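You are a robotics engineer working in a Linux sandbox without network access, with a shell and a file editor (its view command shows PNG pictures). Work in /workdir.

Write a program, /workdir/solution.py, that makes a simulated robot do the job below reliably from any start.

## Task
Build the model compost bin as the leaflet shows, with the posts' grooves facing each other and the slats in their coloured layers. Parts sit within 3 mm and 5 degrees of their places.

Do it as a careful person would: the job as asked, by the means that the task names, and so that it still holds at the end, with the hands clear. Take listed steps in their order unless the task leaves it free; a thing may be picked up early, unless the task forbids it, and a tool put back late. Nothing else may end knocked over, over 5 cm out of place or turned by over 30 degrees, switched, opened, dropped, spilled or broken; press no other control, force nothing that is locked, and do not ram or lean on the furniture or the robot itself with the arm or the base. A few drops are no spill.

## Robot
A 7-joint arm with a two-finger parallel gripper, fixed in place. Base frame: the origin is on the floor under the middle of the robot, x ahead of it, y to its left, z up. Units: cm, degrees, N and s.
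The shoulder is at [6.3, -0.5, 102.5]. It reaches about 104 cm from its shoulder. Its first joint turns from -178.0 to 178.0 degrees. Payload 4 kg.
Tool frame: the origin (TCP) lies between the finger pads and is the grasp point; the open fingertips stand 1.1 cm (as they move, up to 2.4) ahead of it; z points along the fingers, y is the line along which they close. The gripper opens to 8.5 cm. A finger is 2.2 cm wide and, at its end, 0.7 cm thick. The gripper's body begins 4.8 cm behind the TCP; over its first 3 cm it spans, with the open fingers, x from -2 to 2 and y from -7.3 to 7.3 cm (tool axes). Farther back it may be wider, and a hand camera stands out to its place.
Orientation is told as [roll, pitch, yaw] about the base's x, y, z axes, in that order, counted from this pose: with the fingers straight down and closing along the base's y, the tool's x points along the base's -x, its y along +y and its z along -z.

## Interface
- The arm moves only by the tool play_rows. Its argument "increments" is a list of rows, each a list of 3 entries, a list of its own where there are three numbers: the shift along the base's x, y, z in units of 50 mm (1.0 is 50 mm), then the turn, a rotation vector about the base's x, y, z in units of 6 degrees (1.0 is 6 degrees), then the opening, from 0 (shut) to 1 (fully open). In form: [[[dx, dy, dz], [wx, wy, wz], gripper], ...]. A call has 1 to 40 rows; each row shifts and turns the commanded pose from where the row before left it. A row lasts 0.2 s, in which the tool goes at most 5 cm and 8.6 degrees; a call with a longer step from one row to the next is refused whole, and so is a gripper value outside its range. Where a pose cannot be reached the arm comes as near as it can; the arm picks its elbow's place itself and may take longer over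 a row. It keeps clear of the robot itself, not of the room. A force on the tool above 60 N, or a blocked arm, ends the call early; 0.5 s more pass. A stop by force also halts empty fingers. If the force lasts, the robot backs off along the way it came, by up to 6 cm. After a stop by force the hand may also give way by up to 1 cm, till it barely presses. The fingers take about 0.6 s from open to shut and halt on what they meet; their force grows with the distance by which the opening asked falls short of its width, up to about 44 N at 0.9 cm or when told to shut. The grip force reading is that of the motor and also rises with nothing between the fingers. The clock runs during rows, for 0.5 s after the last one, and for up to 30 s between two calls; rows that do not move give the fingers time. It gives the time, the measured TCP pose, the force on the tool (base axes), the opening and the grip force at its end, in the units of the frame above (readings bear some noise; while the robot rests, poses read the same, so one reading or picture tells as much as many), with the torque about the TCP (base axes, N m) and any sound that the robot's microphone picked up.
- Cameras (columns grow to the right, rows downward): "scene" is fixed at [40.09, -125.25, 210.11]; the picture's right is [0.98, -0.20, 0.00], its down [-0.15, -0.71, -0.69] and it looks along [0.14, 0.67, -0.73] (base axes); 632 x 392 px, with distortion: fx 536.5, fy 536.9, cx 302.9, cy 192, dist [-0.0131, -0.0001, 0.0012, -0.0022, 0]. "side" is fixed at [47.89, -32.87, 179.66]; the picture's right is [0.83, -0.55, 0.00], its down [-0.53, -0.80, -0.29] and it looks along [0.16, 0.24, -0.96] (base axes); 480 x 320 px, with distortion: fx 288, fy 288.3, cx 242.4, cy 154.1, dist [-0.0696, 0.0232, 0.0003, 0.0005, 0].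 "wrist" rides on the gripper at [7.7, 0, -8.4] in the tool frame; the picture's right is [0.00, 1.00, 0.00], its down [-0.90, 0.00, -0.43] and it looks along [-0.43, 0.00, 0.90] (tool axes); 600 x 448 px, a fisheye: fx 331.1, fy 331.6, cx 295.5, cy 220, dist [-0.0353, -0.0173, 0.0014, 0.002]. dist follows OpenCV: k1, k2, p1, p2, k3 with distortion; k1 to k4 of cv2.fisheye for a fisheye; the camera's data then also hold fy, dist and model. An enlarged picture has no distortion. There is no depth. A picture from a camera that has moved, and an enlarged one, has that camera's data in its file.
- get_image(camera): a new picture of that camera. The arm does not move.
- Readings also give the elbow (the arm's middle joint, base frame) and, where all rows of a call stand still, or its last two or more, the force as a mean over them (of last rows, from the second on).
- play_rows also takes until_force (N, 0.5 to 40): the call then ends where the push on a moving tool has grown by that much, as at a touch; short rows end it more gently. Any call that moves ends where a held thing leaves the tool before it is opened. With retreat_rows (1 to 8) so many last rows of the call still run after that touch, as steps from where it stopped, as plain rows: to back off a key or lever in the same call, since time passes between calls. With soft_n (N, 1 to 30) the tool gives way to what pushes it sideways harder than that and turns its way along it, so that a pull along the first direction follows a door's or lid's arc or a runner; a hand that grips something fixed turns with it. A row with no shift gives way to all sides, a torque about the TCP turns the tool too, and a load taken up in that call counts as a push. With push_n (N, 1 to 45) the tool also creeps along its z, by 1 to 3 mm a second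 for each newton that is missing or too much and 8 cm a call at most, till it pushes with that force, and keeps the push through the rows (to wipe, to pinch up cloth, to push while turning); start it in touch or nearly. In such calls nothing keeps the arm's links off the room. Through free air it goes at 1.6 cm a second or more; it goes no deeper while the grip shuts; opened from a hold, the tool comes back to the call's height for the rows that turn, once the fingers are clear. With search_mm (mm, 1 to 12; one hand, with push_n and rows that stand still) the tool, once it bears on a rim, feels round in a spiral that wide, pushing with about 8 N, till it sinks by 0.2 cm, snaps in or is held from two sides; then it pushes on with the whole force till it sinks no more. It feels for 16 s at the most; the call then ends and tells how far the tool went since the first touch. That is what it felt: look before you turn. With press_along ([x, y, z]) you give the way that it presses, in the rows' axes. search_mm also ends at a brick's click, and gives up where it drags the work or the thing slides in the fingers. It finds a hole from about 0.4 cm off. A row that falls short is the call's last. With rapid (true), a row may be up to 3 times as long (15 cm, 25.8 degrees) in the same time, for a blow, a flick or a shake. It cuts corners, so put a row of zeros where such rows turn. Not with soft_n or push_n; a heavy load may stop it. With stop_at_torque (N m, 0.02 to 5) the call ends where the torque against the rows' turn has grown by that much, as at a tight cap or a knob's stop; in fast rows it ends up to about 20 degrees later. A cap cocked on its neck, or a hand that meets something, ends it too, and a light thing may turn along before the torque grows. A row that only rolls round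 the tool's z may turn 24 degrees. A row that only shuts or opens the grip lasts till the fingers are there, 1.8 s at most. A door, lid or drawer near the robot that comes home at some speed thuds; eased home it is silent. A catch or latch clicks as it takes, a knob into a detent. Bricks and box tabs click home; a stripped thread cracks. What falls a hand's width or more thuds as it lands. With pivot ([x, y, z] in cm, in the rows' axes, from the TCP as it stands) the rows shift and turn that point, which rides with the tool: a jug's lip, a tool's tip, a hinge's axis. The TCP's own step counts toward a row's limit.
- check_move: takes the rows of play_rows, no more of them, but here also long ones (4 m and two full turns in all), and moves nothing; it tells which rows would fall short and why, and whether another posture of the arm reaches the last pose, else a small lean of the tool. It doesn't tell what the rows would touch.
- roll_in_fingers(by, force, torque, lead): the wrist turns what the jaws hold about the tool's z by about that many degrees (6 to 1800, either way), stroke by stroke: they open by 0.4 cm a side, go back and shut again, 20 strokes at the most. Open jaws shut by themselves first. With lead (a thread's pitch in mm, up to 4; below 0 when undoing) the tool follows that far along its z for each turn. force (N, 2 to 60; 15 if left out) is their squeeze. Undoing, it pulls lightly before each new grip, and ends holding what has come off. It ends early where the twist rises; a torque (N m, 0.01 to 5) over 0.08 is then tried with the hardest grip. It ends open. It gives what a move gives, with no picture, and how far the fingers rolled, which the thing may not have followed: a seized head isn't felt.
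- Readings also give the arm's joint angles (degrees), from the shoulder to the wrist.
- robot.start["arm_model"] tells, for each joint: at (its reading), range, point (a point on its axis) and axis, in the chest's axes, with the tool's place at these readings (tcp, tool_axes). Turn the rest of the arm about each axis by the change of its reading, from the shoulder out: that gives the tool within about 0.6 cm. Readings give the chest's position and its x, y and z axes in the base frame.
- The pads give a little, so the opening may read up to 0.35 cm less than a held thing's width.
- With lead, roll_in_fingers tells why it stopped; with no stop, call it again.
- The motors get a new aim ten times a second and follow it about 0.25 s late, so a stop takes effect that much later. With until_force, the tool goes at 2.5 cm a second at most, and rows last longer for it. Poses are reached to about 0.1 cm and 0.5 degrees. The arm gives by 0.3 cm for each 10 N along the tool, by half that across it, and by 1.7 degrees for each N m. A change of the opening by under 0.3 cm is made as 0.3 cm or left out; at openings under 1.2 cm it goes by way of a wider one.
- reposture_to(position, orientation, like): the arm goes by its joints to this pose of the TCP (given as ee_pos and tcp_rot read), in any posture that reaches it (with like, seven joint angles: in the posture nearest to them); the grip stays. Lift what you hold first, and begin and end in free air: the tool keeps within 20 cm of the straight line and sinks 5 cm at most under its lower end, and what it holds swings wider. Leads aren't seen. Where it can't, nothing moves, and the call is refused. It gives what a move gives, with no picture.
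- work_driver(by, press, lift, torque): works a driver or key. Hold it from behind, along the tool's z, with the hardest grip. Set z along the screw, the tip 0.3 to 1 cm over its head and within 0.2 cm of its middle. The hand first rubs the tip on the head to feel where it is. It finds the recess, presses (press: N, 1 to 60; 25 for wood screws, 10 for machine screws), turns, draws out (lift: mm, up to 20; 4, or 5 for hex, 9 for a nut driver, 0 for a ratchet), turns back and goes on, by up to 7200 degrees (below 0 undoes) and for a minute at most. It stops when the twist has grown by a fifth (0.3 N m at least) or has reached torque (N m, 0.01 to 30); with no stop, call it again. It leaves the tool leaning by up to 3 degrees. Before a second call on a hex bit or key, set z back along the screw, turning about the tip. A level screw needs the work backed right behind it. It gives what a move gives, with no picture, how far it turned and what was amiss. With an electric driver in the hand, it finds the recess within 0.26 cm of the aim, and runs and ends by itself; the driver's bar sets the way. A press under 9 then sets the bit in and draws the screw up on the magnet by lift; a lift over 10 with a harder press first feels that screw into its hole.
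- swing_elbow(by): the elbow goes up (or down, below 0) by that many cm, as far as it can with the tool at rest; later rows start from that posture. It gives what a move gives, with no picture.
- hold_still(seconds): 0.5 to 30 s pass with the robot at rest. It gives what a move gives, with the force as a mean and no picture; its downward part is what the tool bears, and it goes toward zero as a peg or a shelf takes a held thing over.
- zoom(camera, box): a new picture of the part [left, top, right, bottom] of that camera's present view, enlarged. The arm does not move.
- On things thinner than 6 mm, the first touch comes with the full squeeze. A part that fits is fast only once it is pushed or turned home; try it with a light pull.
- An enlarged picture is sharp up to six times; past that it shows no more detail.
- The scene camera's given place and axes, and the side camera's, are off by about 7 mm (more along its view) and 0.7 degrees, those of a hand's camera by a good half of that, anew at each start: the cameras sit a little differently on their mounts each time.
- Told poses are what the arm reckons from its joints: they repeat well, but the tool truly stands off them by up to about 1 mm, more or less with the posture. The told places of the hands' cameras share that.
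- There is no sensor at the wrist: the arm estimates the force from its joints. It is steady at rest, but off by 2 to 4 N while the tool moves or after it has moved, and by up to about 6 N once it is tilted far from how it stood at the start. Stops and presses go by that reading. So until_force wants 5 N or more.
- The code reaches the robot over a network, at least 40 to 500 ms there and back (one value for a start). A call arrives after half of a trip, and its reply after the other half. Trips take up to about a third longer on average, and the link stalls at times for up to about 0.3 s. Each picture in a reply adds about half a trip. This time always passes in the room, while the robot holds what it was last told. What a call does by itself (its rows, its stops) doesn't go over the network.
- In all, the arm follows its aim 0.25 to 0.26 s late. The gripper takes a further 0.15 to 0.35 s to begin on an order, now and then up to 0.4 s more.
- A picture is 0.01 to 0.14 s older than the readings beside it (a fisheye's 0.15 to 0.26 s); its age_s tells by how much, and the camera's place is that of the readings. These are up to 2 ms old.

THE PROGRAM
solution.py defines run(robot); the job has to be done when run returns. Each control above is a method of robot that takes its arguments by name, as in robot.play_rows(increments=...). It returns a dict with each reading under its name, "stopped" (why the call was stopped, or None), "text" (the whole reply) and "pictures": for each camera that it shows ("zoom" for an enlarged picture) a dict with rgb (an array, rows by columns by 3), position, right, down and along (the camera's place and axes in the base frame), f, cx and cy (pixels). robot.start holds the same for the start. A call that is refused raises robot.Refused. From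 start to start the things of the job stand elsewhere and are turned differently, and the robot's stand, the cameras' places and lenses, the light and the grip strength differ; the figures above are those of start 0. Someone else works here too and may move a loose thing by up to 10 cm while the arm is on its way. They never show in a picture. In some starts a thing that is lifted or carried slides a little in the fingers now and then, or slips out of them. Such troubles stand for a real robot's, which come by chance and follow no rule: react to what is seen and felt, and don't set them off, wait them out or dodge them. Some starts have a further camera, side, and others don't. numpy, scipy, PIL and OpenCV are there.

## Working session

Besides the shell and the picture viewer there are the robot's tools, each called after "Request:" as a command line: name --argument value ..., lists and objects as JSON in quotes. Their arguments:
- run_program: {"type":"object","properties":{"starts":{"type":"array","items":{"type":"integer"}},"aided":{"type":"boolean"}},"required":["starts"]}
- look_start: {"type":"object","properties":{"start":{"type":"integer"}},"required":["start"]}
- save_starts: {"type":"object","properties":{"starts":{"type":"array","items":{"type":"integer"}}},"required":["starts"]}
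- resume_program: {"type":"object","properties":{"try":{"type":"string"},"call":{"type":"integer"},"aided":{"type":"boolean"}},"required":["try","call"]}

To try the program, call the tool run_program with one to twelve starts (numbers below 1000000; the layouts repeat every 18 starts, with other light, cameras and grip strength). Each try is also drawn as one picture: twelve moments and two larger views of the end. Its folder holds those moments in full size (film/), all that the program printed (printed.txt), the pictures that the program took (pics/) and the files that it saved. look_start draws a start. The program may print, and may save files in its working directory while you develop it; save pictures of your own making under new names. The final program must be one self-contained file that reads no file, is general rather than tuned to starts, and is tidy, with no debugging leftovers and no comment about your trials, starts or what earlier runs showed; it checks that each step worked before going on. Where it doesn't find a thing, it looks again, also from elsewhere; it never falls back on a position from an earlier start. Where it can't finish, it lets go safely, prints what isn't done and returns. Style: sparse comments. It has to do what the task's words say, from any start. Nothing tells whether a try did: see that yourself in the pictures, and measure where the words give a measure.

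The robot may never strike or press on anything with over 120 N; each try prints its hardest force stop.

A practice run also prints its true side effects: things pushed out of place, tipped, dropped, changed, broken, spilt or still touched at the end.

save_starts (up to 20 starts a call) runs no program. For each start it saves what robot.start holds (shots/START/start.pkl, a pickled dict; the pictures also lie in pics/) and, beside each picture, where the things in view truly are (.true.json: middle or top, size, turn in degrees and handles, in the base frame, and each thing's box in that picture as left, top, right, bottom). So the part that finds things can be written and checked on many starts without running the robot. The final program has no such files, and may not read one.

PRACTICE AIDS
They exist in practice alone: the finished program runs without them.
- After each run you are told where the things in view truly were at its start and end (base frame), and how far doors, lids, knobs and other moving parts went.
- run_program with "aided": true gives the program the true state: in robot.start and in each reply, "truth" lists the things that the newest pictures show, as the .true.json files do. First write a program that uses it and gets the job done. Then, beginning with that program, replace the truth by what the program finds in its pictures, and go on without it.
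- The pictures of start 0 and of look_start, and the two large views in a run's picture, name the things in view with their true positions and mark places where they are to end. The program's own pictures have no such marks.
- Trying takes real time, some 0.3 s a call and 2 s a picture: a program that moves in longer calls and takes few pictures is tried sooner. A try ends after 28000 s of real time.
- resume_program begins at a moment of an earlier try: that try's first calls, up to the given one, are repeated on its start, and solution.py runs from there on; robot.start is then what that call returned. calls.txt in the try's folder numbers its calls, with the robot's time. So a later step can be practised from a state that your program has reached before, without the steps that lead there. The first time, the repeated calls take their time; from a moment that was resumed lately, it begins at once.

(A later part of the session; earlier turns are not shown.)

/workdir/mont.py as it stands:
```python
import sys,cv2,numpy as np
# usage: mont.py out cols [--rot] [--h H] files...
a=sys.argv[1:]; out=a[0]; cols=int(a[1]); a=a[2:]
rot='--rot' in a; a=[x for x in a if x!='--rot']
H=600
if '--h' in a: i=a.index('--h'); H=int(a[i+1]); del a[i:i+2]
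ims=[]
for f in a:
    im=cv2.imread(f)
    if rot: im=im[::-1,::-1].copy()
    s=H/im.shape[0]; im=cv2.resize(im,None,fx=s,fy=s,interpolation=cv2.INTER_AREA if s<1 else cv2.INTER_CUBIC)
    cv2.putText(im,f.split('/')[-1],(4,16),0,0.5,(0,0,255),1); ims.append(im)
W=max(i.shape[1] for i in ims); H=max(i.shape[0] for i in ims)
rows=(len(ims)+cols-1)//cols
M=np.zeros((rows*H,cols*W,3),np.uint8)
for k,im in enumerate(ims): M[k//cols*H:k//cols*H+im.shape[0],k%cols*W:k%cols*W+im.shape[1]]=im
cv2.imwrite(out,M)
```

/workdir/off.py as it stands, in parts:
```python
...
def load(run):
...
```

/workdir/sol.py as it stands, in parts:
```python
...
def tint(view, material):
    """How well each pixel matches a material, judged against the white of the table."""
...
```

```bash
cd /workdir && ls runs/016_start3/ | head -20; ls runs/016_start3/film; grep -n "thermometer" runs/016_start3/log.txt | head -12; grep -n "^==" runs/016_start3/log.txt | cut -c1-170; sed -n 1,5p runs/016_start3/calls.txt
```

```text
calls.txt
dbg.pkl
f001.jpg
f002.jpg
f003.jpg
f004.jpg
f005.jpg
f006.jpg
f007.jpg
f008.jpg
f009.jpg
f010.jpg
f011.jpg
f012.jpg
f013.jpg
f014.jpg
f015.jpg
f016.jpg
f017.jpg
f018.jpg
00_0s.png
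01_55s.png
02_108s.png
03_229s.png
04_354s.png
05_550s.png
06_894s.png
07_1112s.png
08_1373s.png
09_1695s.png
10_2088s.png
11_2562s.png
162:spots thermometer [(array([ 60.6, -29.4]), 0.32), (array([ 64.6, -20.8]), 0.16), (array([ 48.2, -22. ]), 0.13), (array([ 40.6, -55.8]), 0.12)]
163:  [001] thermometer share 0.79 shot 22 [ 60.55 -29.63  76.97] 43.8 moved [ 0.27  0.09 -0.17  3.46 -9.78 -1.53]
164:   keep thermometer 0.79 gap -0.25 [ 63.11 -29.16  77.05] [ 0.04  0.01 -1.  ] [-0.98 -0.18 -0.04] 
165:  [002] survey ['base', 'brown slat', 'brown slat', 'brown slat', 'brown slat', 'green slat', 'green slat', 'green slat', 'green slat', 'holder', 'lid', 'post', 'post', 'post', 'post', 'rack', 'thermometer', 'tray', 'tube', 'yellow slat', 'yellow slat', 'yellow slat', 'yellow slat'] real 166
679:== ('thermometer',) thermometer [ 63.11 -29.16  77.05] z92 cost 6.9 leans -20 72 w 3.6 [-1.22  0.    1.7 ] t 1196.6 real 1556 call 559
681:  [099] refit thermometer share 0.02 shot 115 [ 60.55 -29.62  76.97] 10.7 moved [-0.    0.01  0.   -0.   -0.    0.13]
682:  [100] refit thermometer share 0.09 shot 115 [ 59.66 -28.44  76.97] 23.2 moved [-0.89  1.19  0.   -0.    0.   12.61]
683:  [101] refit thermometer share 0.02 shot 116 [ 60.45 -29.04  76.97] 10.1 moved [-0.1   0.59 -0.    0.   -0.   -0.44]
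684:  [102] refit thermometer share 0.08 shot 116 [ 58.97 -28.31  76.97] 14.7 moved [-1.58  1.32 -0.    0.   -0.    4.18]
685:TROUBLE the thermometer is not where it was t 1208.4 call 566 [ 62.13 -25.79  89.13]
686:  [103] thermometer share 0.18 shot 119 [ 58.53 -27.22  77.13] -82.6 moved [-0.12  0.04  0.05  0.29  0.79  0.3 ]
687:   keep thermometer 0.18 gap 0.00 [ 58.07 -24.75  76.48] [ 0.04 -0.24 -0.97] [ 0.18 -0.95  0.24] 
166:== ('post', 3) post [ 47.19 -47.62  79.99] z0 cost 0.0 leans 0 0 w 2.4 [0.   0.   8.99] t 165.3 real 166 call 67
195:== ('post', 0) post [ 47.62 -40.84  79.98] z0 cost 0.0 leans 0 0 w 2.4 [0.   0.   8.99] t 221.7 real 237 call 91
226:== ('post', 1) post [ 48.05 -34.05  79.96] z0 cost 0.0 leans 0 0 w 2.4 [0.   0.   8.99] t 285.0 real 328 call 124
255:== ('post', 2) post [ 48.48 -27.25  79.96] z0 cost 0.0 leans -0 0 w 2.4 [0.   0.   8.99] t 337.0 real 399 call 151
285:== ('tube',) tube [ 57.29 -27.81  81.69] z0 cost 0.0 leans 0 0 w 2.2 [ 0.   0.  12.4] t 385.8 real 460 call 176
305:== ('slat', 1, 0) brown slat [73.61 11.03 75.99] z0 cost 1.1 leans 15 15 w 0.6 [-1.37  0.    4.37] t 435.1 real 524 call 202
334:== ('slat', 3, 0) brown slat [68.55 10.99 76.05] z0 cost 1.4 leans 15 15 w 0.6 [ 1.37 -0.    4.07] t 502.4 real 610 call 232
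366:== ('slat', 2, 0) brown slat [53.55 10.97 76.02] z0 cost 1.7 leans -10 -10 w 0.6 [ 1.75 -0.    4.1 ] t 563.3 real 691 call 263
409:== ('slat', 0, 0) brown slat [48.53 10.94 76.  ] z0 cost 1.7 leans -15 -15 w 0.6 [ 1.37 -0.    4.37] t 626.9 real 778 call 293
453:== ('slat', 1, 1) green slat [63.49 26.63 76.05] z0 cost 0.8 leans 15 15 w 0.6 [ 1.37 -0.    4.07] t 692.7 real 865 call 324
479:== ('slat', 3, 1) green slat [58.51 26.63 76.07] z0 cost 0.9 leans 15 15 w 0.6 [ 1.37 -0.    4.07] t 748.6 real 930 call 351
506:== ('slat', 0, 1) green slat [63.55 11.   76.07] z0 cost 1.1 leans 10 10 w 0.6 [ 2.25 -0.    4.1 ] t 812.1 real 993 call 379
533:== ('slat', 2, 1) green slat [53.44 26.62 76.  ] z0 cost 1.2 leans 10 10 w 0.6 [ 2.25 -0.    4.1 ] t 880.6 real 1063 call 410
559:== ('slat', 0, 2) yellow slat [73.47 26.68 76.05] z0 cost 0.5 leans 10 10 w 0.6 [-0.25  0.    4.1 ] t 937.7 real 1138 call 436
584:== ('slat', 1, 2) yellow slat [68.52 26.68 76.  ] z0 cost 0.3 leans 0 0 w 0.6 [0.   0.   4.12] t 991.4 real 1218 call 462
607:== ('slat', 3, 2) yellow slat [58.56 11.02 76.  ] z0 cost 0.3 leans 0 0 w 0.6 [0.   0.   4.12] t 1044.3 real 1297 call 486
630:== ('slat', 2, 2) yellow slat [48.49 26.59 76.01] z0 cost 0.2 leans 0 0 w 0.6 [0.   0.   3.82] t 1092.1 real 1379 call 509
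655:== ('lid',) lid [ 61.01 -44.6   76.96] z0 cost 0.1 leans 0 0 w 4.4 [0.   0.   3.33] t 1142.3 real 1464 call 533
679:== ('thermometer',) thermometer [ 63.11 -29.16  77.05] z92 cost 6.9 leans -20 72 w 3.6 [-1.22  0.    1.7 ] t 1196.6 real 1556 call 559
1 0.1 s get_image
2 1.8 s play_rows
3 3.6 s play_rows
4 13.0 s reposture_to
5 14.3 s play_rows
```

```bash
cd /workdir && python - <<'E'
import cv2,numpy as np,glob
fs=sorted(glob.glob('runs/016_start3/film/*.png'))
print(cv2.imread(fs[0]).shape)
ims=[cv2.imread(f) for f in fs]
h,w=ims[0].shape[:2]
out=[cv2.resize(im[int(.42*h):int(.8*h),int(.38*w):int(.68*w)],None,fx=2.2*632/w,fy=2.2*632/w,interpolation=cv2.INTER_CUBIC) for im in [ims[k] for k in (0,2,3,4,5,6)]]
cv2.imwrite('view/a.png',np.vstack([np.hstack(out[:3]),np.hstack(out[3:])]))
E
python mont.py view/b.png 1 runs/016_start3/f001.jpg runs/016_start3/f103.jpg
```

```text
(400, 640, 3)
```

View /workdir/view/a.png

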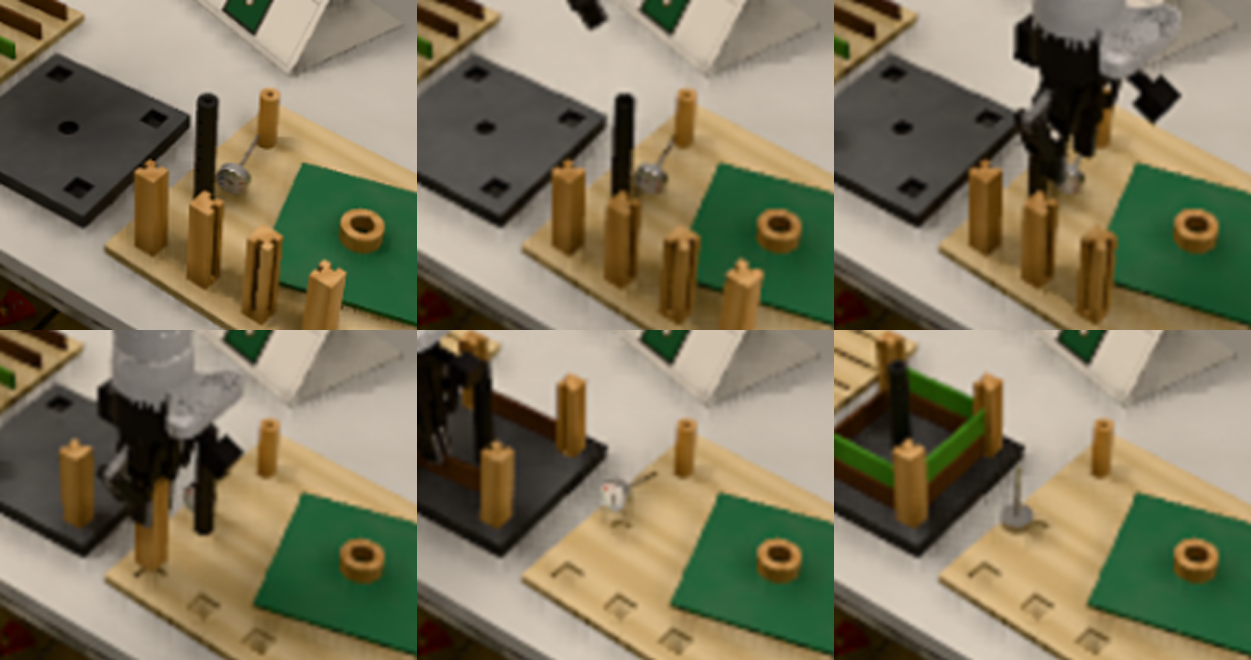

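View /workdir/view/b.png

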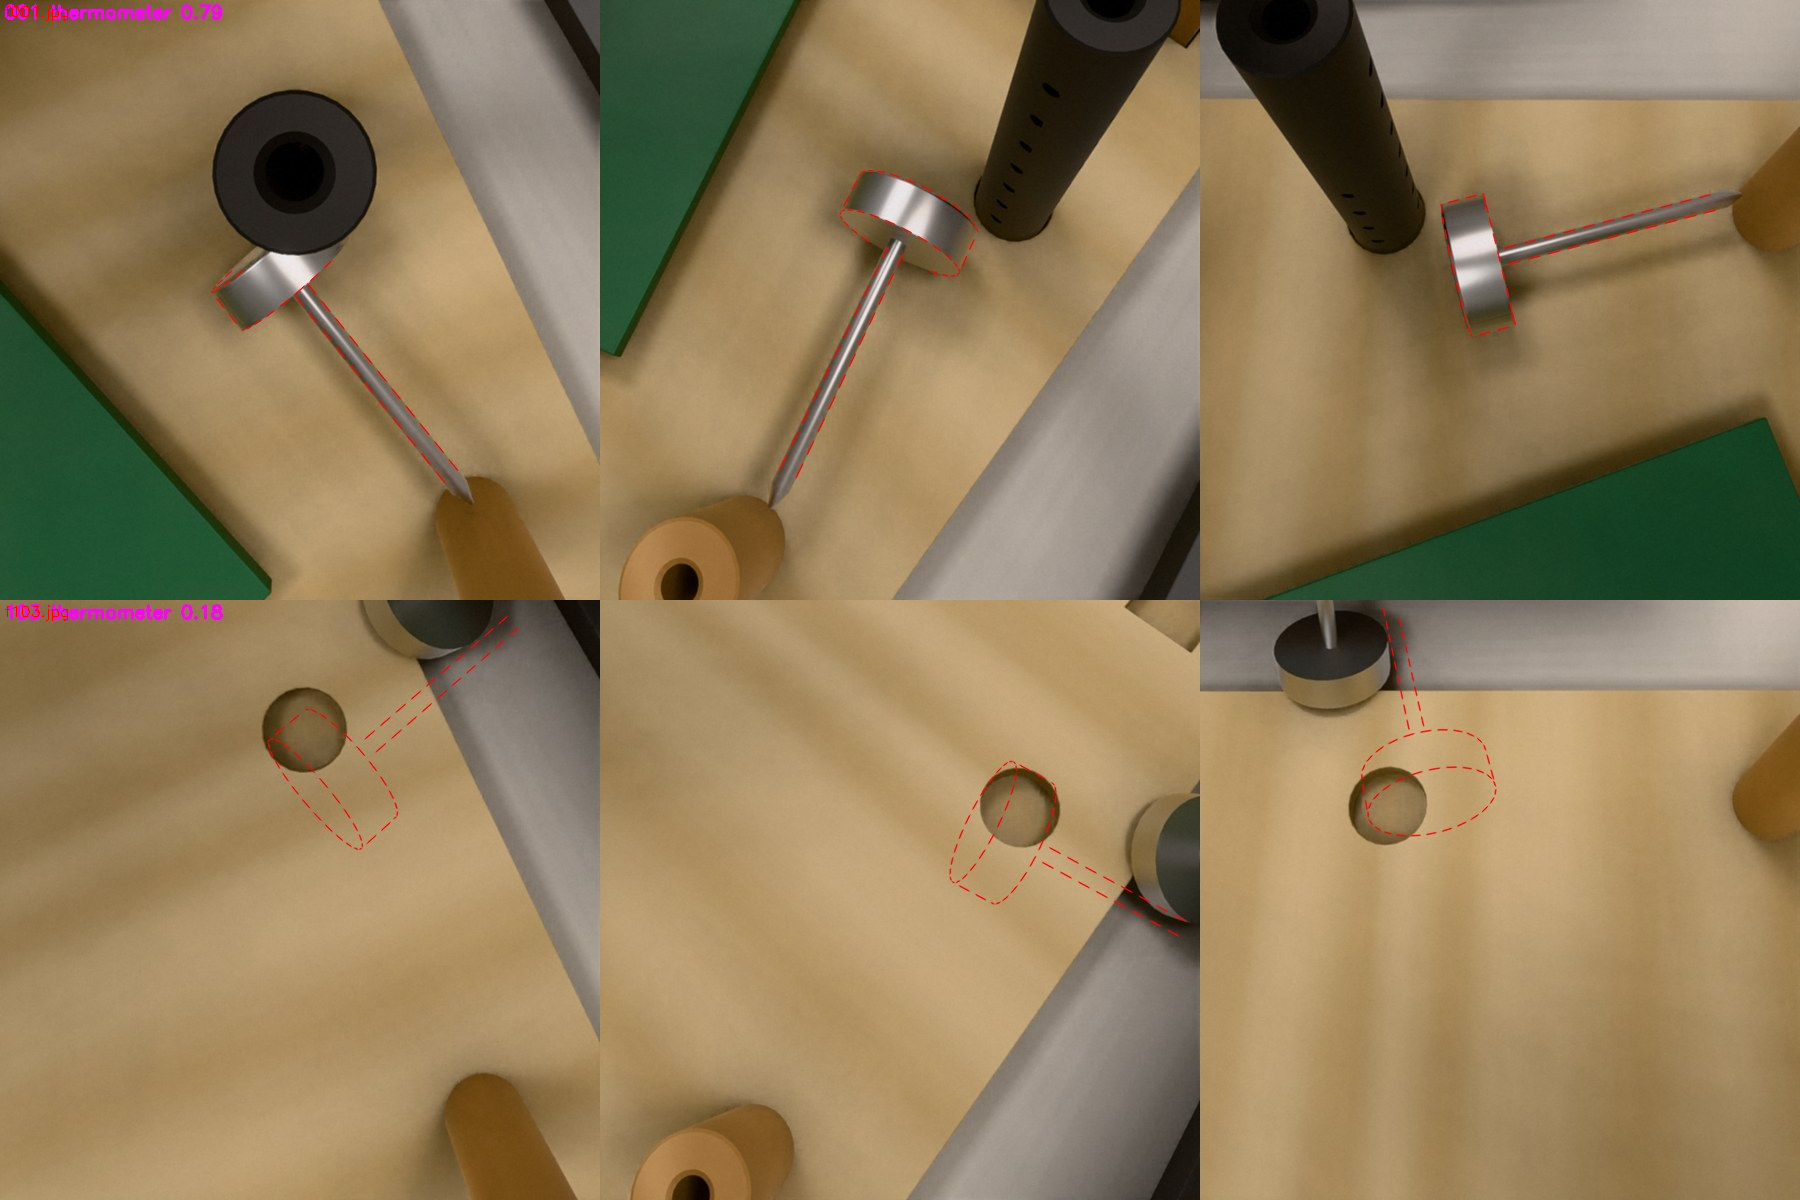

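```bash
cd /workdir && cat off.py; sed -n 686,730p runs/016_start3/log.txt | cut -c1-200; ls runs/016_start3/pics | sed -n '1,6p;236,250p'; ls runs | tr '\n' ' '; cat t_st.py
```

```text
from sol import *
import sol,glob,pickle,types
def load(run):
    d=pickle.load(open(f'/workdir/runs/{run}/dbg.pkl','rb'))
    files=[f for f in sorted(glob.glob(f'/workdir/runs/{run}/pics/*.png'),key=lambda f:int(f.split('/')[-1].split('_')[0])) if not f.split('/')[-1].startswith('000')]
    assert len(files)==len(d['shots']),(len(files),len(d['shots']))
    white=next(iter(d['states'].values()))['white'] if d['states'] else d.get('white')
    def view(k):
        shot,tool,width=d['shots'][k][:3]
        v=View(dict(shot,rgb=cv2.imread(files[k])[:,:,::-1].copy()),d['mount'],placed(tool,hand_solids(width),0.1),white)
        v.tool=tool; v.width=width
        return v
    d['view']=view; d['files']=files; d['white']=white
    return d
def bare(d,survey=0):
    j=Job.__new__(Job); j.mount=d['mount']; j.camera=d['camera']; j.calibrated=True; j.white=d['white']
    j.base=None; j.fixtures=[]; j.loose=[]; j.built={}; j.held=j.grip=None; j.homes=[]; j.lost={}; j.unsure=False; j.failed_grasps=[]
    j.arm=types.SimpleNamespace(reply=dict(time_s=0),width=0); j.robot=types.SimpleNamespace(last={})
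    for kind,col,T in (d['surveys'][survey] if isinstance(survey,int) else survey):
        p=Part(kind,T,col)
        if kind=='base': j.base=p
        elif kind in('rack','tray','holder'): j.fixtures.append(p)
        else: j.loose.append(p)
    for part, board in itertools.product(j.loose, j.fixtures):
        if part.kind in RECESSES and part.upright and board.kind in FLAT and over(board, part.middle):
            j.homes.append((RECESSES[part.kind], board.kind, inv(board.T) @ raised(part.T, SLOT_DEPTH)))
    return j
DBG['dir']='/workdir/view'
  [103] thermometer share 0.18 shot 119 [ 58.53 -27.22  77.13] -82.6 moved [-0.12  0.04  0.05  0.29  0.79  0.3 ]
   keep thermometer 0.18 gap 0.00 [ 58.07 -24.75  76.48] [ 0.04 -0.24 -0.97] [ 0.18 -0.95  0.24] 
   lump thermometer [ 63.11 -29.16  76.83] shots 119 123 None
  [104] refit base share 1.00 shot 129 [56.65 -9.66 76.23] 0.6 moved [ 0.03  0.01 -0.   -0.    0.    0.  ]
   elbow [ -3.4  22.6 -33.5  78.3  14.5  70.6 -11.5]
  (refit rack share 1.00) [60.99 18.87 75.38] 0.1
      colour 1.00 [61.03 18.79]
  (refit tray share 1.00) [ 59.58 -39.54  75.32] -3.6
      colour 1.00 [ 59.55 -39.49]
spots thermometer [(array([ 83.2, -15.6]), 0.14), (array([41. , 48.6]), 0.13), (array([ 81.8, -24.2]), 0.12), (array([85.6, -9.4]), 0.12)]
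  [105] thermometer share 0.53 shot 138 [ 83.96 -16.9   75.96] -151.8 moved [-0.33 -2.96  0.21 -7.2  14.58 85.97]
   keep thermometer 0.53 gap 0.15 [ 83.09 -19.35  75.95] [-0. -0. -1.] [ 0.33  0.94 -0.  ] 
  [106] survey ['base', 'brown slat', 'brown slat', 'brown slat', 'brown slat', 'green slat', 'green slat', 'green slat', 'green slat', 'holder', 'lid', 'post', 'post', 'post', 'post', 'rack', 'thermo
TROUBLE the hand cannot get at the thermometer t 1345.0 call 636 [ 74.54 -13.95  89.47]
   off [-0.18 -0.02 -0.03] [ 0.32 -0.27 -0.12] [-13.4  46.8  -1.7  67.9   1.2  43.   -0.6]
  [107] thermometer share 0.54 shot 139 [ 83.81 -16.87  77.09] 67.9 moved [-0.19 -1.93  1.34 -6.93 13.32 86.21]
   keep thermometer 0.54 gap 1.28 [ 82.95 -19.32  77.03] [ 0.01  0.01 -1.  ] [0.33 0.94 0.02] 
   lump thermometer [ 83.09 -19.35  75.5 ] shots 139 143 None
  [108] refit base share 1.00 shot 149 [56.62 -9.65 76.23] 0.6 moved [-0.02  0.   -0.   -0.01  0.    0.01]
  (refit rack share 0.92) [61.03 18.75 75.36] 0.3
      colour 1.00 [60.99 18.87]
  (refit tray share 1.00) [ 59.45 -39.55  75.29] -3.7
      colour 1.00 [ 59.58 -39.54]
spots thermometer [(array([ 94. , -15.2]), 0.57), (array([86.8, -6.6]), 0.41), (array([ 81.8, -24.2]), 0.4), (array([ 84.4, -13.8]), 0.39)]
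  [109] thermometer share 0.20 shot 158 [ 93.61 -17.39  75.28] -0.0 moved [ 1.26 -0.69  0.08 -1.93  0.6   0.  ]
   keep thermometer 0.20 gap 0.02 [ 93.64 -17.28  77.88] [ 0.3   0.95 -0.04] [-0.01 -0.03 -1.  ] 
  [110] thermometer share 0.08 shot 159 [88.74 -8.5  75.43] -0.0 moved [ 0.14 -0.1   0.23  1.78 -2.56 -0.01]
   keep thermometer 0.08 gap 0.13 [88.61 -8.59 78.03] [-0.82 -0.57 -0.05] [ 0.04  0.03 -1.  ] 
  [111] thermometer share 0.91 shot 160 [ 84.3  -16.47  75.26] 72.0 moved [ 1.18  9.35 -0.62  0.97 -0.28 -0.93]
   keep thermometer 0.91 gap -0.55 [ 83.46 -18.92  75.1 ] [ 0.02  0.05 -1.  ] [0.32 0.94 0.05] 
  [112] thermometer share 0.43 shot 161 [ 84.09 -17.05  75.42] -108.6 moved [-1.09 -2.06 -0.4  -6.02 11.63 85.32]
   keep thermometer 0.43 gap -0.47 [ 83.19 -19.48  75.58] [-0.02 -0.06 -1.  ] [ 0.35  0.94 -0.07] 
  [113] thermometer share 0.53 shot 162 [ 83.84 -16.86  76.99] 68.1 moved [-0.16 -1.93  1.24 -6.89 13.24 86.16]
   keep thermometer 0.53 gap 1.18 [ 82.98 -19.31  76.92] [ 0.01  0.02 -1.  ] [0.33 0.94 0.02] 
   lump thermometer [ 83.09 -19.35  75.5 ] shots 162 166 None
  [114] survey ['base', 'brown slat', 'brown slat', 'brown slat', 'brown slat', 'green slat', 'green slat', 'green slat', 'green slat', 'holder', 'lid', 'post', 'post', 'post', 'post', 'rack', 'tray',
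  [115] refit base share 1.00 shot 172 [56.63 -9.67 76.23] 0.6 moved [ 0.   -0.02 -0.   -0.    0.    0.  ]
  (refit rack share 1.00) [61.07 18.78 75.34] 0.1
      colour 1.00 [61.03 18.75]
  (refit tray share 0.97) [ 59.56 -39.53  75.29] -3.7
      colour 1.00 [ 59.45 -39.55]
spots thermometer [(array([ 84.2, -13.6]), 0.47), (array([86.6, -6.4]), 0.45), (array([ 83.2, -17.4]), 0.39), (array([ 82. , -24.4]), 0.39)]
  [116] thermometer share 0.43 shot 181 [ 83.95 -16.9   76.26] -112.5 moved [-1.18 -1.96  0.44 -7.22 14.95 83.5 ]
   keep thermometer 0.43 gap 0.32 [ 82.98 -19.29  76.56] [-0.05 -0.12 -0.99] [ 0.37  0.92 -0.12] 
  [117] thermometer share 0.05 shot 182 [85.51 -7.46 75.12] -0.0 moved [ 0.11  0.14 -0.08  0.51 -0.53  0.  ]
000_scene.json
000_scene.png
000_side.json
000_side.png
000_wrist.json
000_wrist.png
1267_zoom.png
1270_zoom.json
1270_zoom.png
1273_zoom.json
1273_zoom.png
1276_zoom.json
1276_zoom.png
1279_zoom.json
1279_zoom.png
1282_zoom.json
1282_zoom.png
1285_zoom.json
1285_zoom.png
1288_zoom.json
1288_zoom.png
002_start0 003_start0 004_start0 005_start0 006_start19 006_start20 006_start21 006_start22 006_start23 006_start24 006_start25 006_start26 006_start27 006_start31 006_start33 006_start35 007_start0 008_start0 009_start0 010_start0 011_start0 012_start0 012_start7 013_start0 014_start0 014_start14 014_start3 014_start7 015_start1 015_start10 015_start11 015_start13 015_start14 015_start2 015_start3 015_start4 015_start5 015_start7 015_start8 015_start9 016_start0 016_start3 from off import *
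import sys
sol.log=lambda *a:None; sol.show=lambda *a,**k:None
for run in sys.argv[1:]:
    d=load(run); j=bare(d); old=j.loose+j.fixtures[2:]
    k0=[k for k in range(len(d['shots'])) if d['shots'][k][0].get('model')!='fisheye' and d['shots'][k][0]['f']<900]
    first=next(k for k in range(4,60) if all(i in k0 for i in range(k,k+8)) and abs(d['shots'][k][1][1,3]-j.fixtures[0].T[1,3])<14 and d['shots'][k][1][2,3]>100)
    views=[d['view'](k) for k in [1,2,3]+list(range(first,first+8))]
    j.loose=[]; j.fixtures=j.fixtures[:2]; j.homes=[]
    t=time.time(); j.find_standing(views)
    err=[min([norm(p.middle-q.middle)+norm(difference(p.T,q.T)[1])/10*(p.kind=='post') for q in j.parts() if q.name==p.name] or [99]) for p in old if p.kind!='thermometer']
    spots=[]
    j.locate_thermometer=lambda part,place: spots.append(place)
    j.search(Part('thermometer',np.eye(4)),views)
    th=[p for p in old if p.kind=='thermometer']
    print(run,len(j.loose),len(j.fixtures),len(j.homes),'max err %.2f'%max(err),'%.0fs'%(time.time()-t),[round(norm((s-carry(th[0].T,[0,0,0.6]))[:2]),1) for s in spots] if th else None)
```

```bash
cd /workdir && python - <<'E'
from off import *
d=load('016_start3')
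ims=[]
for k in (119,120,121,122):
    v=d['view'](k)
    ims.append(np.vstack([cv2.resize(v.rgb[::-1,::-1,::-1],(400,400)),cv2.resize(cv2.cvtColor((tint(v,'steel')*255).astype(np.uint8),cv2.COLOR_GRAY2BGR)[::-1,::-1],(400,400))]))
a=np.hstack(ims)
b=cv2.imread('runs/016_start3/f111.jpg'); b=cv2.resize(b,(400,400)); b=np.hstack([b,cv2.resize(cv2.imread('runs/016_start3/f105.jpg'),(400,400)),b*0,b*0])
cv2.imwrite('view/a.png',np.vstack([a,b]))
E
```

```text
(no output)
```

View /workdir/view/a.png

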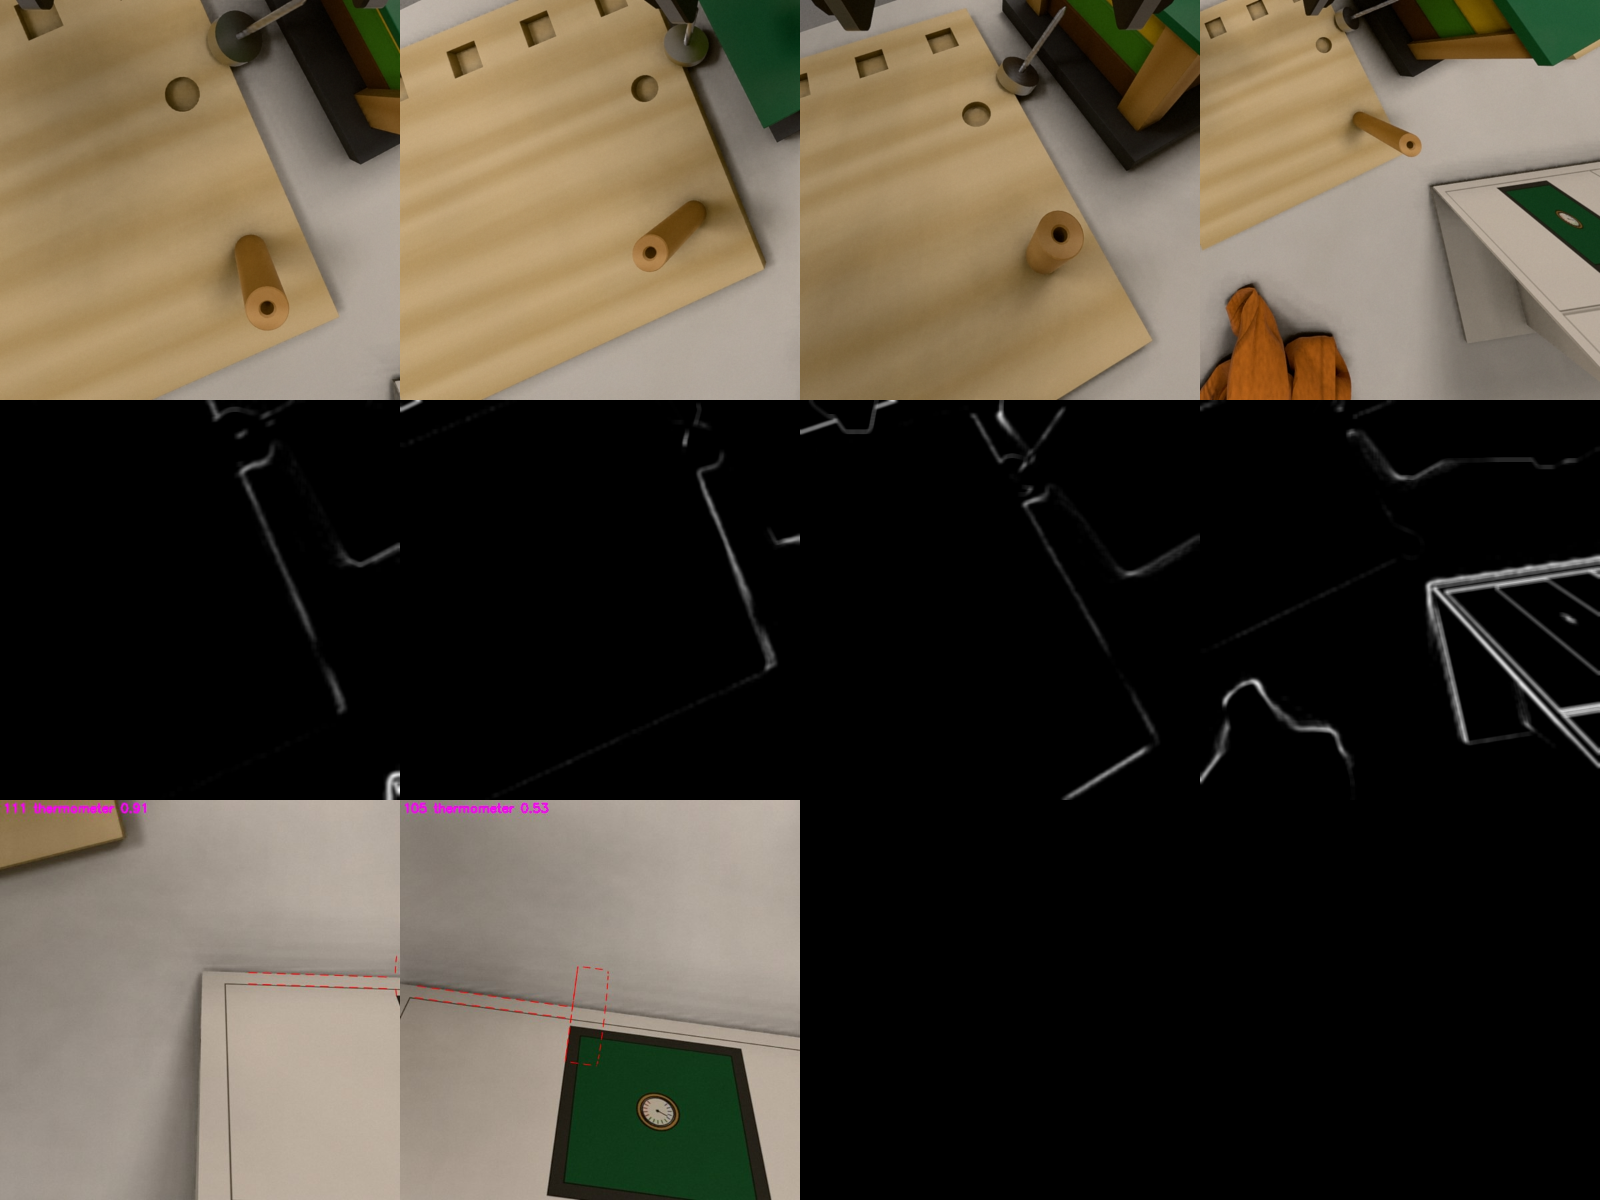

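```bash
cd /workdir && n=$(grep -n "lowered to 3.11" runs/016_start0/log.txt | cut -d: -f1); sed -n "$((n-24)),$((n+62))p" runs/016_start0/log.txt | grep -v "colour" | cut -c1-230; echo; tail -32 runs/016_start0/log.txt | cut -c1-200
```

```text
  lowered to -0.02 (0, 0)
  [070] refit green slat share 0.75 shot 91 [ 63.69 -16.36  79.58] 176.5 moved [-0.    0.01  0.06  0.02  0.09  0.14]
  adopted ('slat', 3, 1) 0.07 [-0.    0.01  0.06  0.02  0.09  0.14]
== ('slat', 0, 2) yellow slat [78.53 26.78 76.04] z0 cost 2.4 leans 20 20 w 0.6 [-1.49  0.    4.33] t 875.9 real 1076 call 441
  [071] refit yellow slat share 1.00 shot 92 [78.44 26.82 74.43] 90.0 moved [-0.08  0.05 -0.01  0.02 -0.01 -0.01]
  closed 0.59 42.5 [-0.2 -1.4  1.2] [ 0.03  0.09 -0.08  0.2  -0.24  0.23]
   carry 23 heights 3.3 3.7 19.9
   off [ 0.06  0.11 -0.15] [-0.38  0.3   0.42] [ 20.1  52.1  32.1  44.1  -4.4  89.4 -91.8]
   elbow [ 19.7  52.   32.   43.8  -4.8  89.8 -91.9]
  [072] refit post share 0.96 shot 93 [ 70.67 -16.8   74.79] 85.6 moved [-0.04 -0.   -0.08  0.11 -0.04 -0.25]
  [073] refit post share 0.97 shot 94 [71.56 -2.83 74.86] 177.0 moved [-0.01  0.03  0.07 -0.19 -0.15  0.03]
     tight 0.68 loose 0.82 [ 0.06  0.01 -0.55  0.07 -4.51 -0.03]
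     truth - prior [-0.13  0.02 -0.05] truth - found [-0.07  0.01  0.47] {'size': [12.7, 0.6, 3.2], 'yaw': 86.0, 'tilt': 0, 'foot_top_z': [93.9, 97.2]}
  [074] grip yellow slat share 0.82 shot 95 [68.23 -1.27 94.37] -93.5 moved [ 0.06  0.01 -0.55  0.07 -4.51 -0.03]
   settled 0 0.032
    h 2.75 [ 0.03  0.03  0.37 -0.5  -0.2  -0.12] [ 0.7 -0.1  5.1] [-0.22, 0.13, -0.03]
  lowered to 3.11 (0, 0)
  [075] refit post share 0.95 shot 96 [ 70.7  -16.83  74.76] 85.6 moved [ 0.03 -0.03 -0.03  0.06 -0.    0.02]
  [076] refit post share 0.96 shot 97 [71.57 -2.86 74.89] 176.6 moved [ 0.   -0.03  0.03 -0.04  0.05 -0.38]
     tight 0.71 loose 0.72 [-0.13 -0.04  0.45  0.1   4.08  0.06]
     truth - prior [-0.07 -0.04  0.52] truth - found [-0.09 -0.01  0.51] {'size': [12.7, 0.6, 3.2], 'yaw': 86.0, 'tilt': 4, 'foot_top_z': [93.1, 97.2]}
  [077] grip yellow slat share 0.71 shot 98 [68.2  -1.67 94.01] -93.5 moved [ 0.02 -0.03  0.01  0.08  0.01 -0.11]
   settled 0 0.052
    h 2.75 [ 0.09  0.04  0.38 -0.52 -0.22 -0.06] [-2.2 -1.2  5.6] [0.23, -0.39, 0.29]
  lowered to 3.12 (0, 0)
  [078] refit post share 0.97 shot 99 [ 70.69 -16.84  74.74] 85.6 moved [-0.01 -0.01 -0.02 -0.03 -0.02 -0.02]
  [079] refit post share 0.99 shot 100 [71.56 -2.86 74.9 ] 176.7 moved [-0.01 -0.    0.01  0.01 -0.01  0.02]
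     tight 0.75 loose 0.92 [-0.2  -0.    0.19 -0.18  7.74  0.03]
     truth - prior [-0.1  -0.01  0.49] truth - found [-0.04 -0.01  0.35] {'size': [12.7, 0.6, 3.2], 'yaw': 86.0, 'tilt': 4, 'foot_top_z': [93.1, 97.2]}
  [080] grip yellow slat share 0.92 shot 101 [68.18 -1.9  93.85] -93.6 moved [-0.2  -0.    0.19 -0.18  7.74  0.03]
   settled 2 0.039
    h 2.75 [ 0.02  0.    0.42  0.43 -0.42 -0.12] [-0.5 -1.   5.8] [0.64, -0.23, 0.3]
  lowered to 3.08 (1, 0)
  [081] refit post share 0.97 shot 102 [ 70.67 -16.83  74.75] 85.7 moved [-0.02  0.02  0.01  0.01  0.06  0.09]
  [082] refit post share 0.97 shot 103 [71.56 -2.82 74.89] 176.9 moved [ 0.    0.04 -0.    0.12 -0.09  0.25]
     truth - prior [-0.05  0.07  0.4 ] truth - found [-0.07  0.06  0.39] {'size': [12.7, 0.6, 3.2], 'yaw': 86.0, 'tilt': 4, 'foot_top_z': [96.2, 100.3]}
  [083] grip yellow slat share 0.96 shot 104 [68.16 -1.66 97.  ] -93.9 moved [ 0.02  0.01  0.   -0.1  -0.04 -0.01]
   settled 5 0.071
    h 2.75 [ 0.12 -0.02  0.08  0.2   0.08 -0.36] [ 0.3 -0.3  1.6] [0.14, -0.18, 0.07]
    h 1.15 [ 0.11 -0.02  0.01  0.2   0.08 -0.36] [-1.4 -0.1  1.6] [0.26, -0.34, 0.26]
    h -0.25 [ 0.17 -0.03  0.58 -0.72 -0.15 -0.37] [ 0.  -1.2  7.1] [-0.11, 0.04, 0.1]
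  lowered to 0.26 (-1, 0)
  [084] refit yellow slat share 0.67 shot 105 [71.15 -9.87 82.81] -93.7 moved [ 0.04 -0.    0.09  0.01 -0.07 -0.26]
  [085] refit yellow slat share 0.67 shot 105 [71.15 -9.87 82.81] -93.7 moved [ 0.04 -0.    0.09  0.01 -0.07 -0.26]
  adopted ('slat', 0, 2) 0.11 [ 0.04 -0.    0.09  0.01 -0.07 -0.26]
== ('slat', 3, 2) yellow slat [73.55 26.81 75.99] z0 cost 0.9 leans 10 10 w 0.6 [-0.75  0.    4.4 ] t 959.7 real 1208 call 494
  [086] refit yellow slat share 1.00 shot 106 [73.53 26.62 74.38] 90.0 moved [-0.02 -0.19 -0.01  0.04 -0.   -0.04]
  closed 0.59 42.5 [-1.8 -1.6  1.1] [ 0.07  0.08  0.03 -0.08  0.16 -0.18]
   carry 39 heights 3.3 4.2 16.9
  [087] refit post share 1.00 shot 107 [ 56.68 -15.91  74.86] -3.1 moved [ 0.01 -0.    0.04 -0.07  0.01  0.23]
  [088] refit post share 1.00 shot 108 [ 70.71 -16.79  74.87] 85.9 moved [0.04 0.04 0.12 0.85 0.05 0.19]
     tight 0.80 loose 0.80 [ 0.17 -0.04 -0.07  0.23 -0.96  0.06]
     truth - prior [ 0.05 -0.01 -0.02] truth - found [0.01 0.04 0.04] {'size': [12.7, 0.6, 3.2], 'yaw': 176.0, 'tilt': 0, 'foot_top_z': [91.0, 94.2]}
  [089] grip yellow slat share 0.80 shot 109 [ 59.39 -23.06  91.04] -4.0 moved [ 0.04 -0.03 -0.07  0.24 -0.06 -0.05]

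     tight 0.89 loose 0.89 [ 0.05 -0.04 -0.07  0.17 -0.23 -0.34]
  [107] grip lid share 0.89 shot 125 [70.67  7.78 97.37] 86.5 moved [ 0.05 -0.04 -0.07  0.17 -0.19 -0.34]
   carry 12 heights 14.0 17.4 23.3
   settled 0 0.028
    h 2.95 [-0.03 -0.05  0.05  0.03 -0.15 -0.42] [-0.3  0.  -0.4] [0.15, -0.03, 0.23]
    h 1.35 [-0.08 -0.07 -0.04  0.03 -0.15 -0.42] [-0.5 -0.8 -0.6] [0.11, 0.0, 0.18]
    h -0.25 [-0.04 -0.09  0.2   0.11 -0.2  -0.3 ] [-1.3 -1.8  2.8] [0.45, -0.03, 0.15]
  lowered to -0.01 (0, 0)
        colour lid 0.94 edges 0.89
        colour lid 0.94 edges 0.89
  [108] refit lid share 0.89 shot 126 [63.97 -9.55 85.93] 86.1 moved [-0.05 -0.07  0.01  0.19 -0.07 -0.4 ]
  adopted ('lid',) 0.14 [-0.05 -0.07  0.01  0.19 -0.07 -0.4 ]
== ('thermometer',) thermometer [ 67.43 -28.58  76.49] z77 cost 8.7 leans -15 72 w 3.6 [-1.18 -0.32  1.7 ] t 1150.3 real 1537 call 594
  [109] refit thermometer share 0.76 shot 127 [ 68.53 -30.89  77.03] -64.5 moved [ 0.01 -0.02 -0.08  0.16  0.08  0.03]
  [110] refit thermometer share 0.93 shot 128 [ 68.48 -30.77  76.98] -64.0 moved [-0.04  0.12 -0.05  0.09  0.04  0.51]
  closed 3.55 43.6 [-1.6 -1.   2. ] [-0.03 -0.08  0.08 -0.07 -0.   -0.18]
   carry 21 heights 3.1 9.3 18.4
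   elbow [  52.3   63.    63.8   82.3   22.6   57.2 -101.9]
        colour tube 0.85 edges 0.76
        colour tube 0.85 edges 0.97
  [111] refit tube share 0.97 shot 129 [64.13 -9.27 74.88] -126.7 moved [ 0.05  0.06  0.07 -0.12 -0.11 -0.14]
     tight 0.93 loose 0.87 [ 0.02 -0.03  0.04  0.2  -2.21  0.05]
  [112] grip thermometer share 0.93 shot 130 [63.99 -9.57 98.83] -93.6 moved [-0.03 -0.02  0.04  0.07 -0.07 -0.2 ]
   settled 1 0.021
    h 6.55 [-0.05 -0.09  0.04  0.19 -0.11 -0.1 ] [-2.1 -0.5  2.2] [0.57, -0.15, 0.29]
    h 4.95 [-0.03 -0.1   0.01  0.18 -0.07 -0.1 ] [-1.2 -0.8  0.7] [0.43, -0.27, 0.37]
    h 3.35 [-0.01 -0.11  0.06  0.18 -0.08 -0.2 ] [-1.1  0.3  1.3] [0.48, -0.08, 0.12]
    h 1.75 [-0.1  -0.09  0.01  0.18 -0.08 -0.2 ] [-2.4 -0.2  2. ] [0.6, -0.36, 0.4]
    h -0.25 [-0.03 -0.09  0.28 -0.17 -0.39 -0.23] [-1.5  0.1  7.6] [0.66, -0.09, 0.18]
  lowered to -0.02 (0, 0)
  [113] refit thermometer share 0.95 shot 131 [64.02 -9.41 89.21] -96.2 moved [-0.03 -0.02 -0.11  0.07  0.01 -2.71]
  adopted ('thermometer',) 0.13 [-0.03 -0.02 -0.11  0.07  0.01 -2.71]
```

```bash
cd /workdir && python mont.py view/b.png 4 --h 450 runs/016_start0/f074.jpg runs/016_start0/f077.jpg runs/016_start0/f080.jpg runs/016_start0/f089.jpg runs/016_start0/f103.jpg runs/016_start0/f105.jpg runs/016_start0/f084.jpg runs/016_start3/f046.jpg; grep -B3 -A3 "\[103\]" runs/016_start0/log.txt | cut -c1-160
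```

```text
   carry 31 heights 6.0 14.0 17.8
        colour tube 0.58 edges 0.50
        colour tube 0.58 edges 0.50
  [103] refit tube share 0.47 shot 123 [64.13 -9.45 74.78] -128.2 moved [ 0.04 -0.04 -0.08  0.14 -0.48 -1.56]
        colour tube 0.59 edges 0.48
        colour tube 0.57 edges 0.52
        colour tube 0.58 edges 0.48
```

View /workdir/view/b.png

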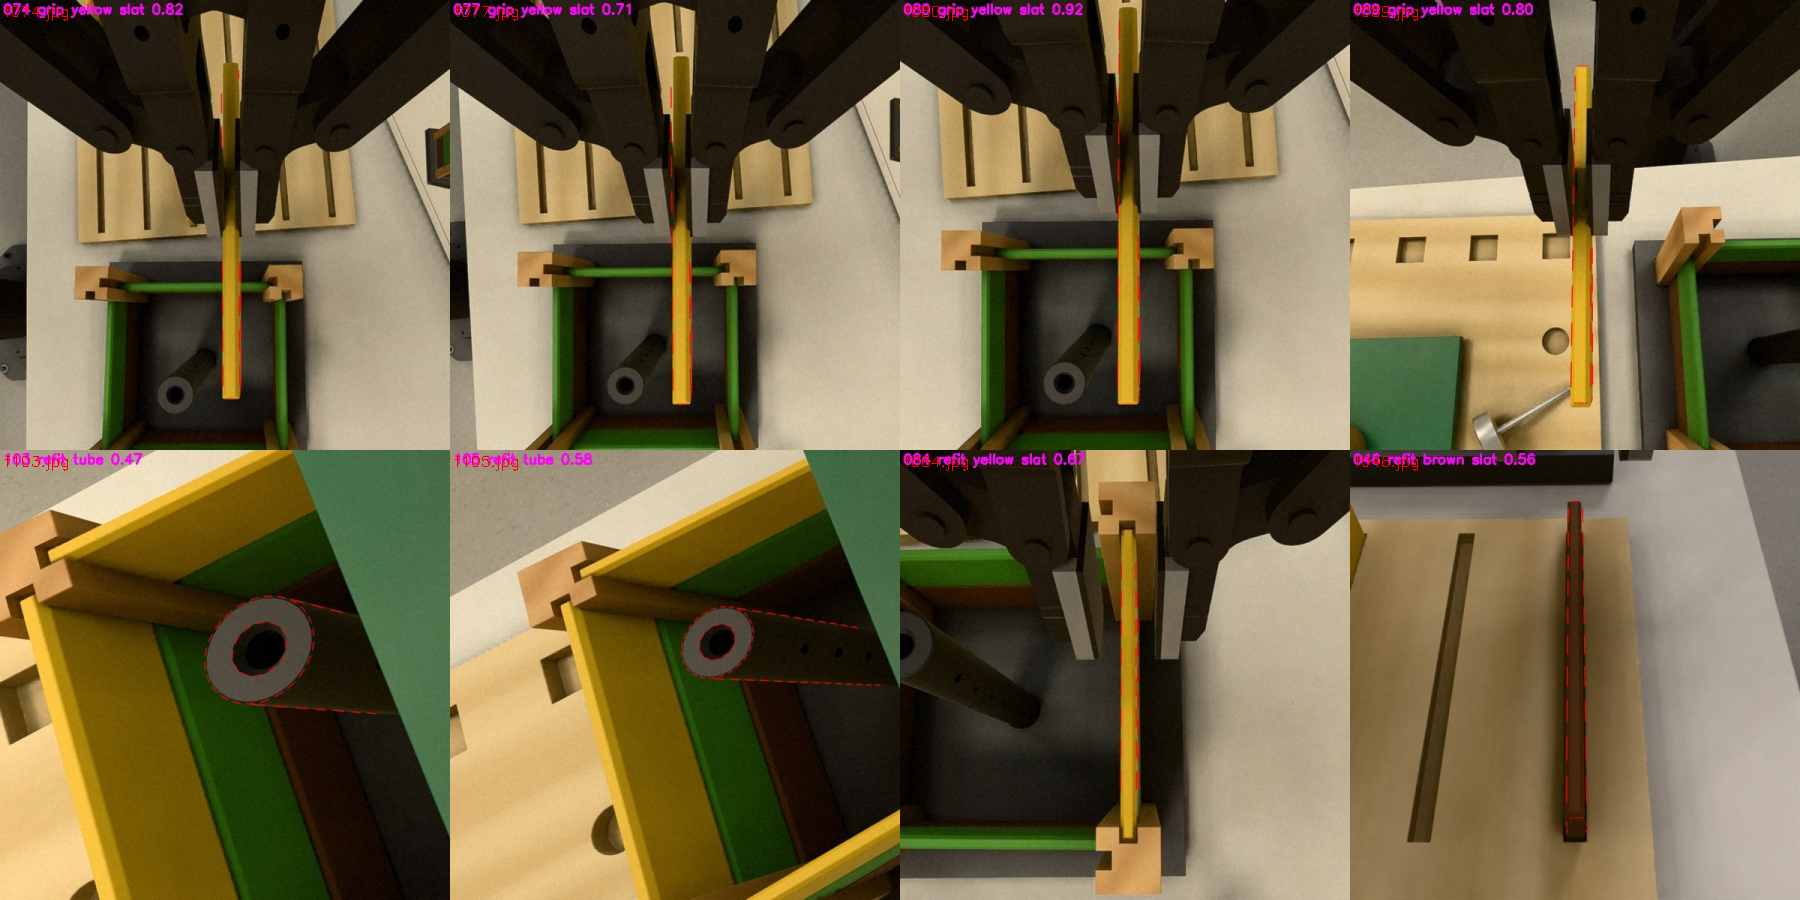

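```bash
cd /workdir && cat t_gr.py; python - <<'E'
from off import *
for run in sorted(glob.glob('runs/01[456]_*')):
    try: d=pickle.load(open(run+'/dbg.pkl','rb'))
    except Exception as e: print(run,'none'); continue
    g=[x for x in d.get('grips',[]) if x['kind']=='slat']
    print(run,len(g),sum(bool(x['truth']) for x in g))
print(g[0])
E
```

```text
from off import *
import sys
sol.log=lambda *a:None
for run in sys.argv[1:]:
    d=load(run)
    for n,g in enumerate(d['grips']):
        if g['kind']!='slat' or not g['truth']: continue
        t=g['truth'][0]; c=np.array(t.get('centre',t.get('middle')))
        shape=SHAPES['slat']; pads=g['pads']; T=g['T']
        v=d['view'](g['shot']); v.hand=placed(v.tool,hand_solids(v.width))
        firm=fit([v],shape,T,g['sigma']*[0.3,1,0.2,1,0.1,1],(),0.15,pads)
        e=lambda S:(pads[:3,:3].T@(c-carry(S,shape.middle)))[[0,2]]
        rot=difference(np.eye(4),inv(pads)@g['found']@inv(T)@pads)[1][1]
        print(run[4:],n,g['shot'],'prior err',e(T),'firm %.2f'%firm[1],e(firm[0]),'found',e(g['found']),'rot %.1f'%rot,'size',t.get('size'), [ (k,t[k]) for k in t if k not in('size','centre','middle','box','name')])
runs/014_start0 0 0
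runs/014_start14 0 0
runs/014_start3 0 0
runs/014_start7 0 0
runs/015_start1 12 12
runs/015_start10 12 12
runs/015_start11 13 13
runs/015_start13 none
runs/015_start14 12 12
runs/015_start2 13 13
runs/015_start3 0 0
runs/015_start4 12 12
runs/015_start5 18 18
runs/015_start7 2 2
runs/015_start8 6 6
runs/015_start9 none
runs/016_start0 15 15
runs/016_start3 12 12
{'shot': 50, 'kind': 'slat', 'T': array([[ 0.  ,  1.  ,  0.  , 70.54],
       [-1.  ,  0.  ,  0.  , -5.53],
       [ 0.  , -0.  ,  1.  , 88.4 ],
       [ 0.  ,  0.  ,  0.  ,  1.  ]]), 'sigma': array([0.5 , 0.04, 0.5 , 0.5 , 5.  , 0.5 ]), 'pads': array([[ 0.  , -1.  , -0.  , 70.55],
       [-0.97, -0.  , -0.26, -4.51],
       [ 0.26,  0.  , -0.97, 91.48],
       [ 0.  ,  0.  ,  0.  ,  1.  ]]), 'found': array([[ 0.  ,  1.  ,  0.  , 70.51],
       [-1.  ,  0.  ,  0.  , -5.61],
       [ 0.  , -0.  ,  1.  , 88.42],
       [ 0.  ,  0.  ,  0.  ,  1.  ]]), 'truth': [{'name': 'brown slat', 'centre': [70.6, -5.6, 90.0], 'size': [12.7, 0.6, 3.2], 'yaw': 90.0, 'tilt': 0, 'foot_top_z': [88.4, 91.6]}]}
```

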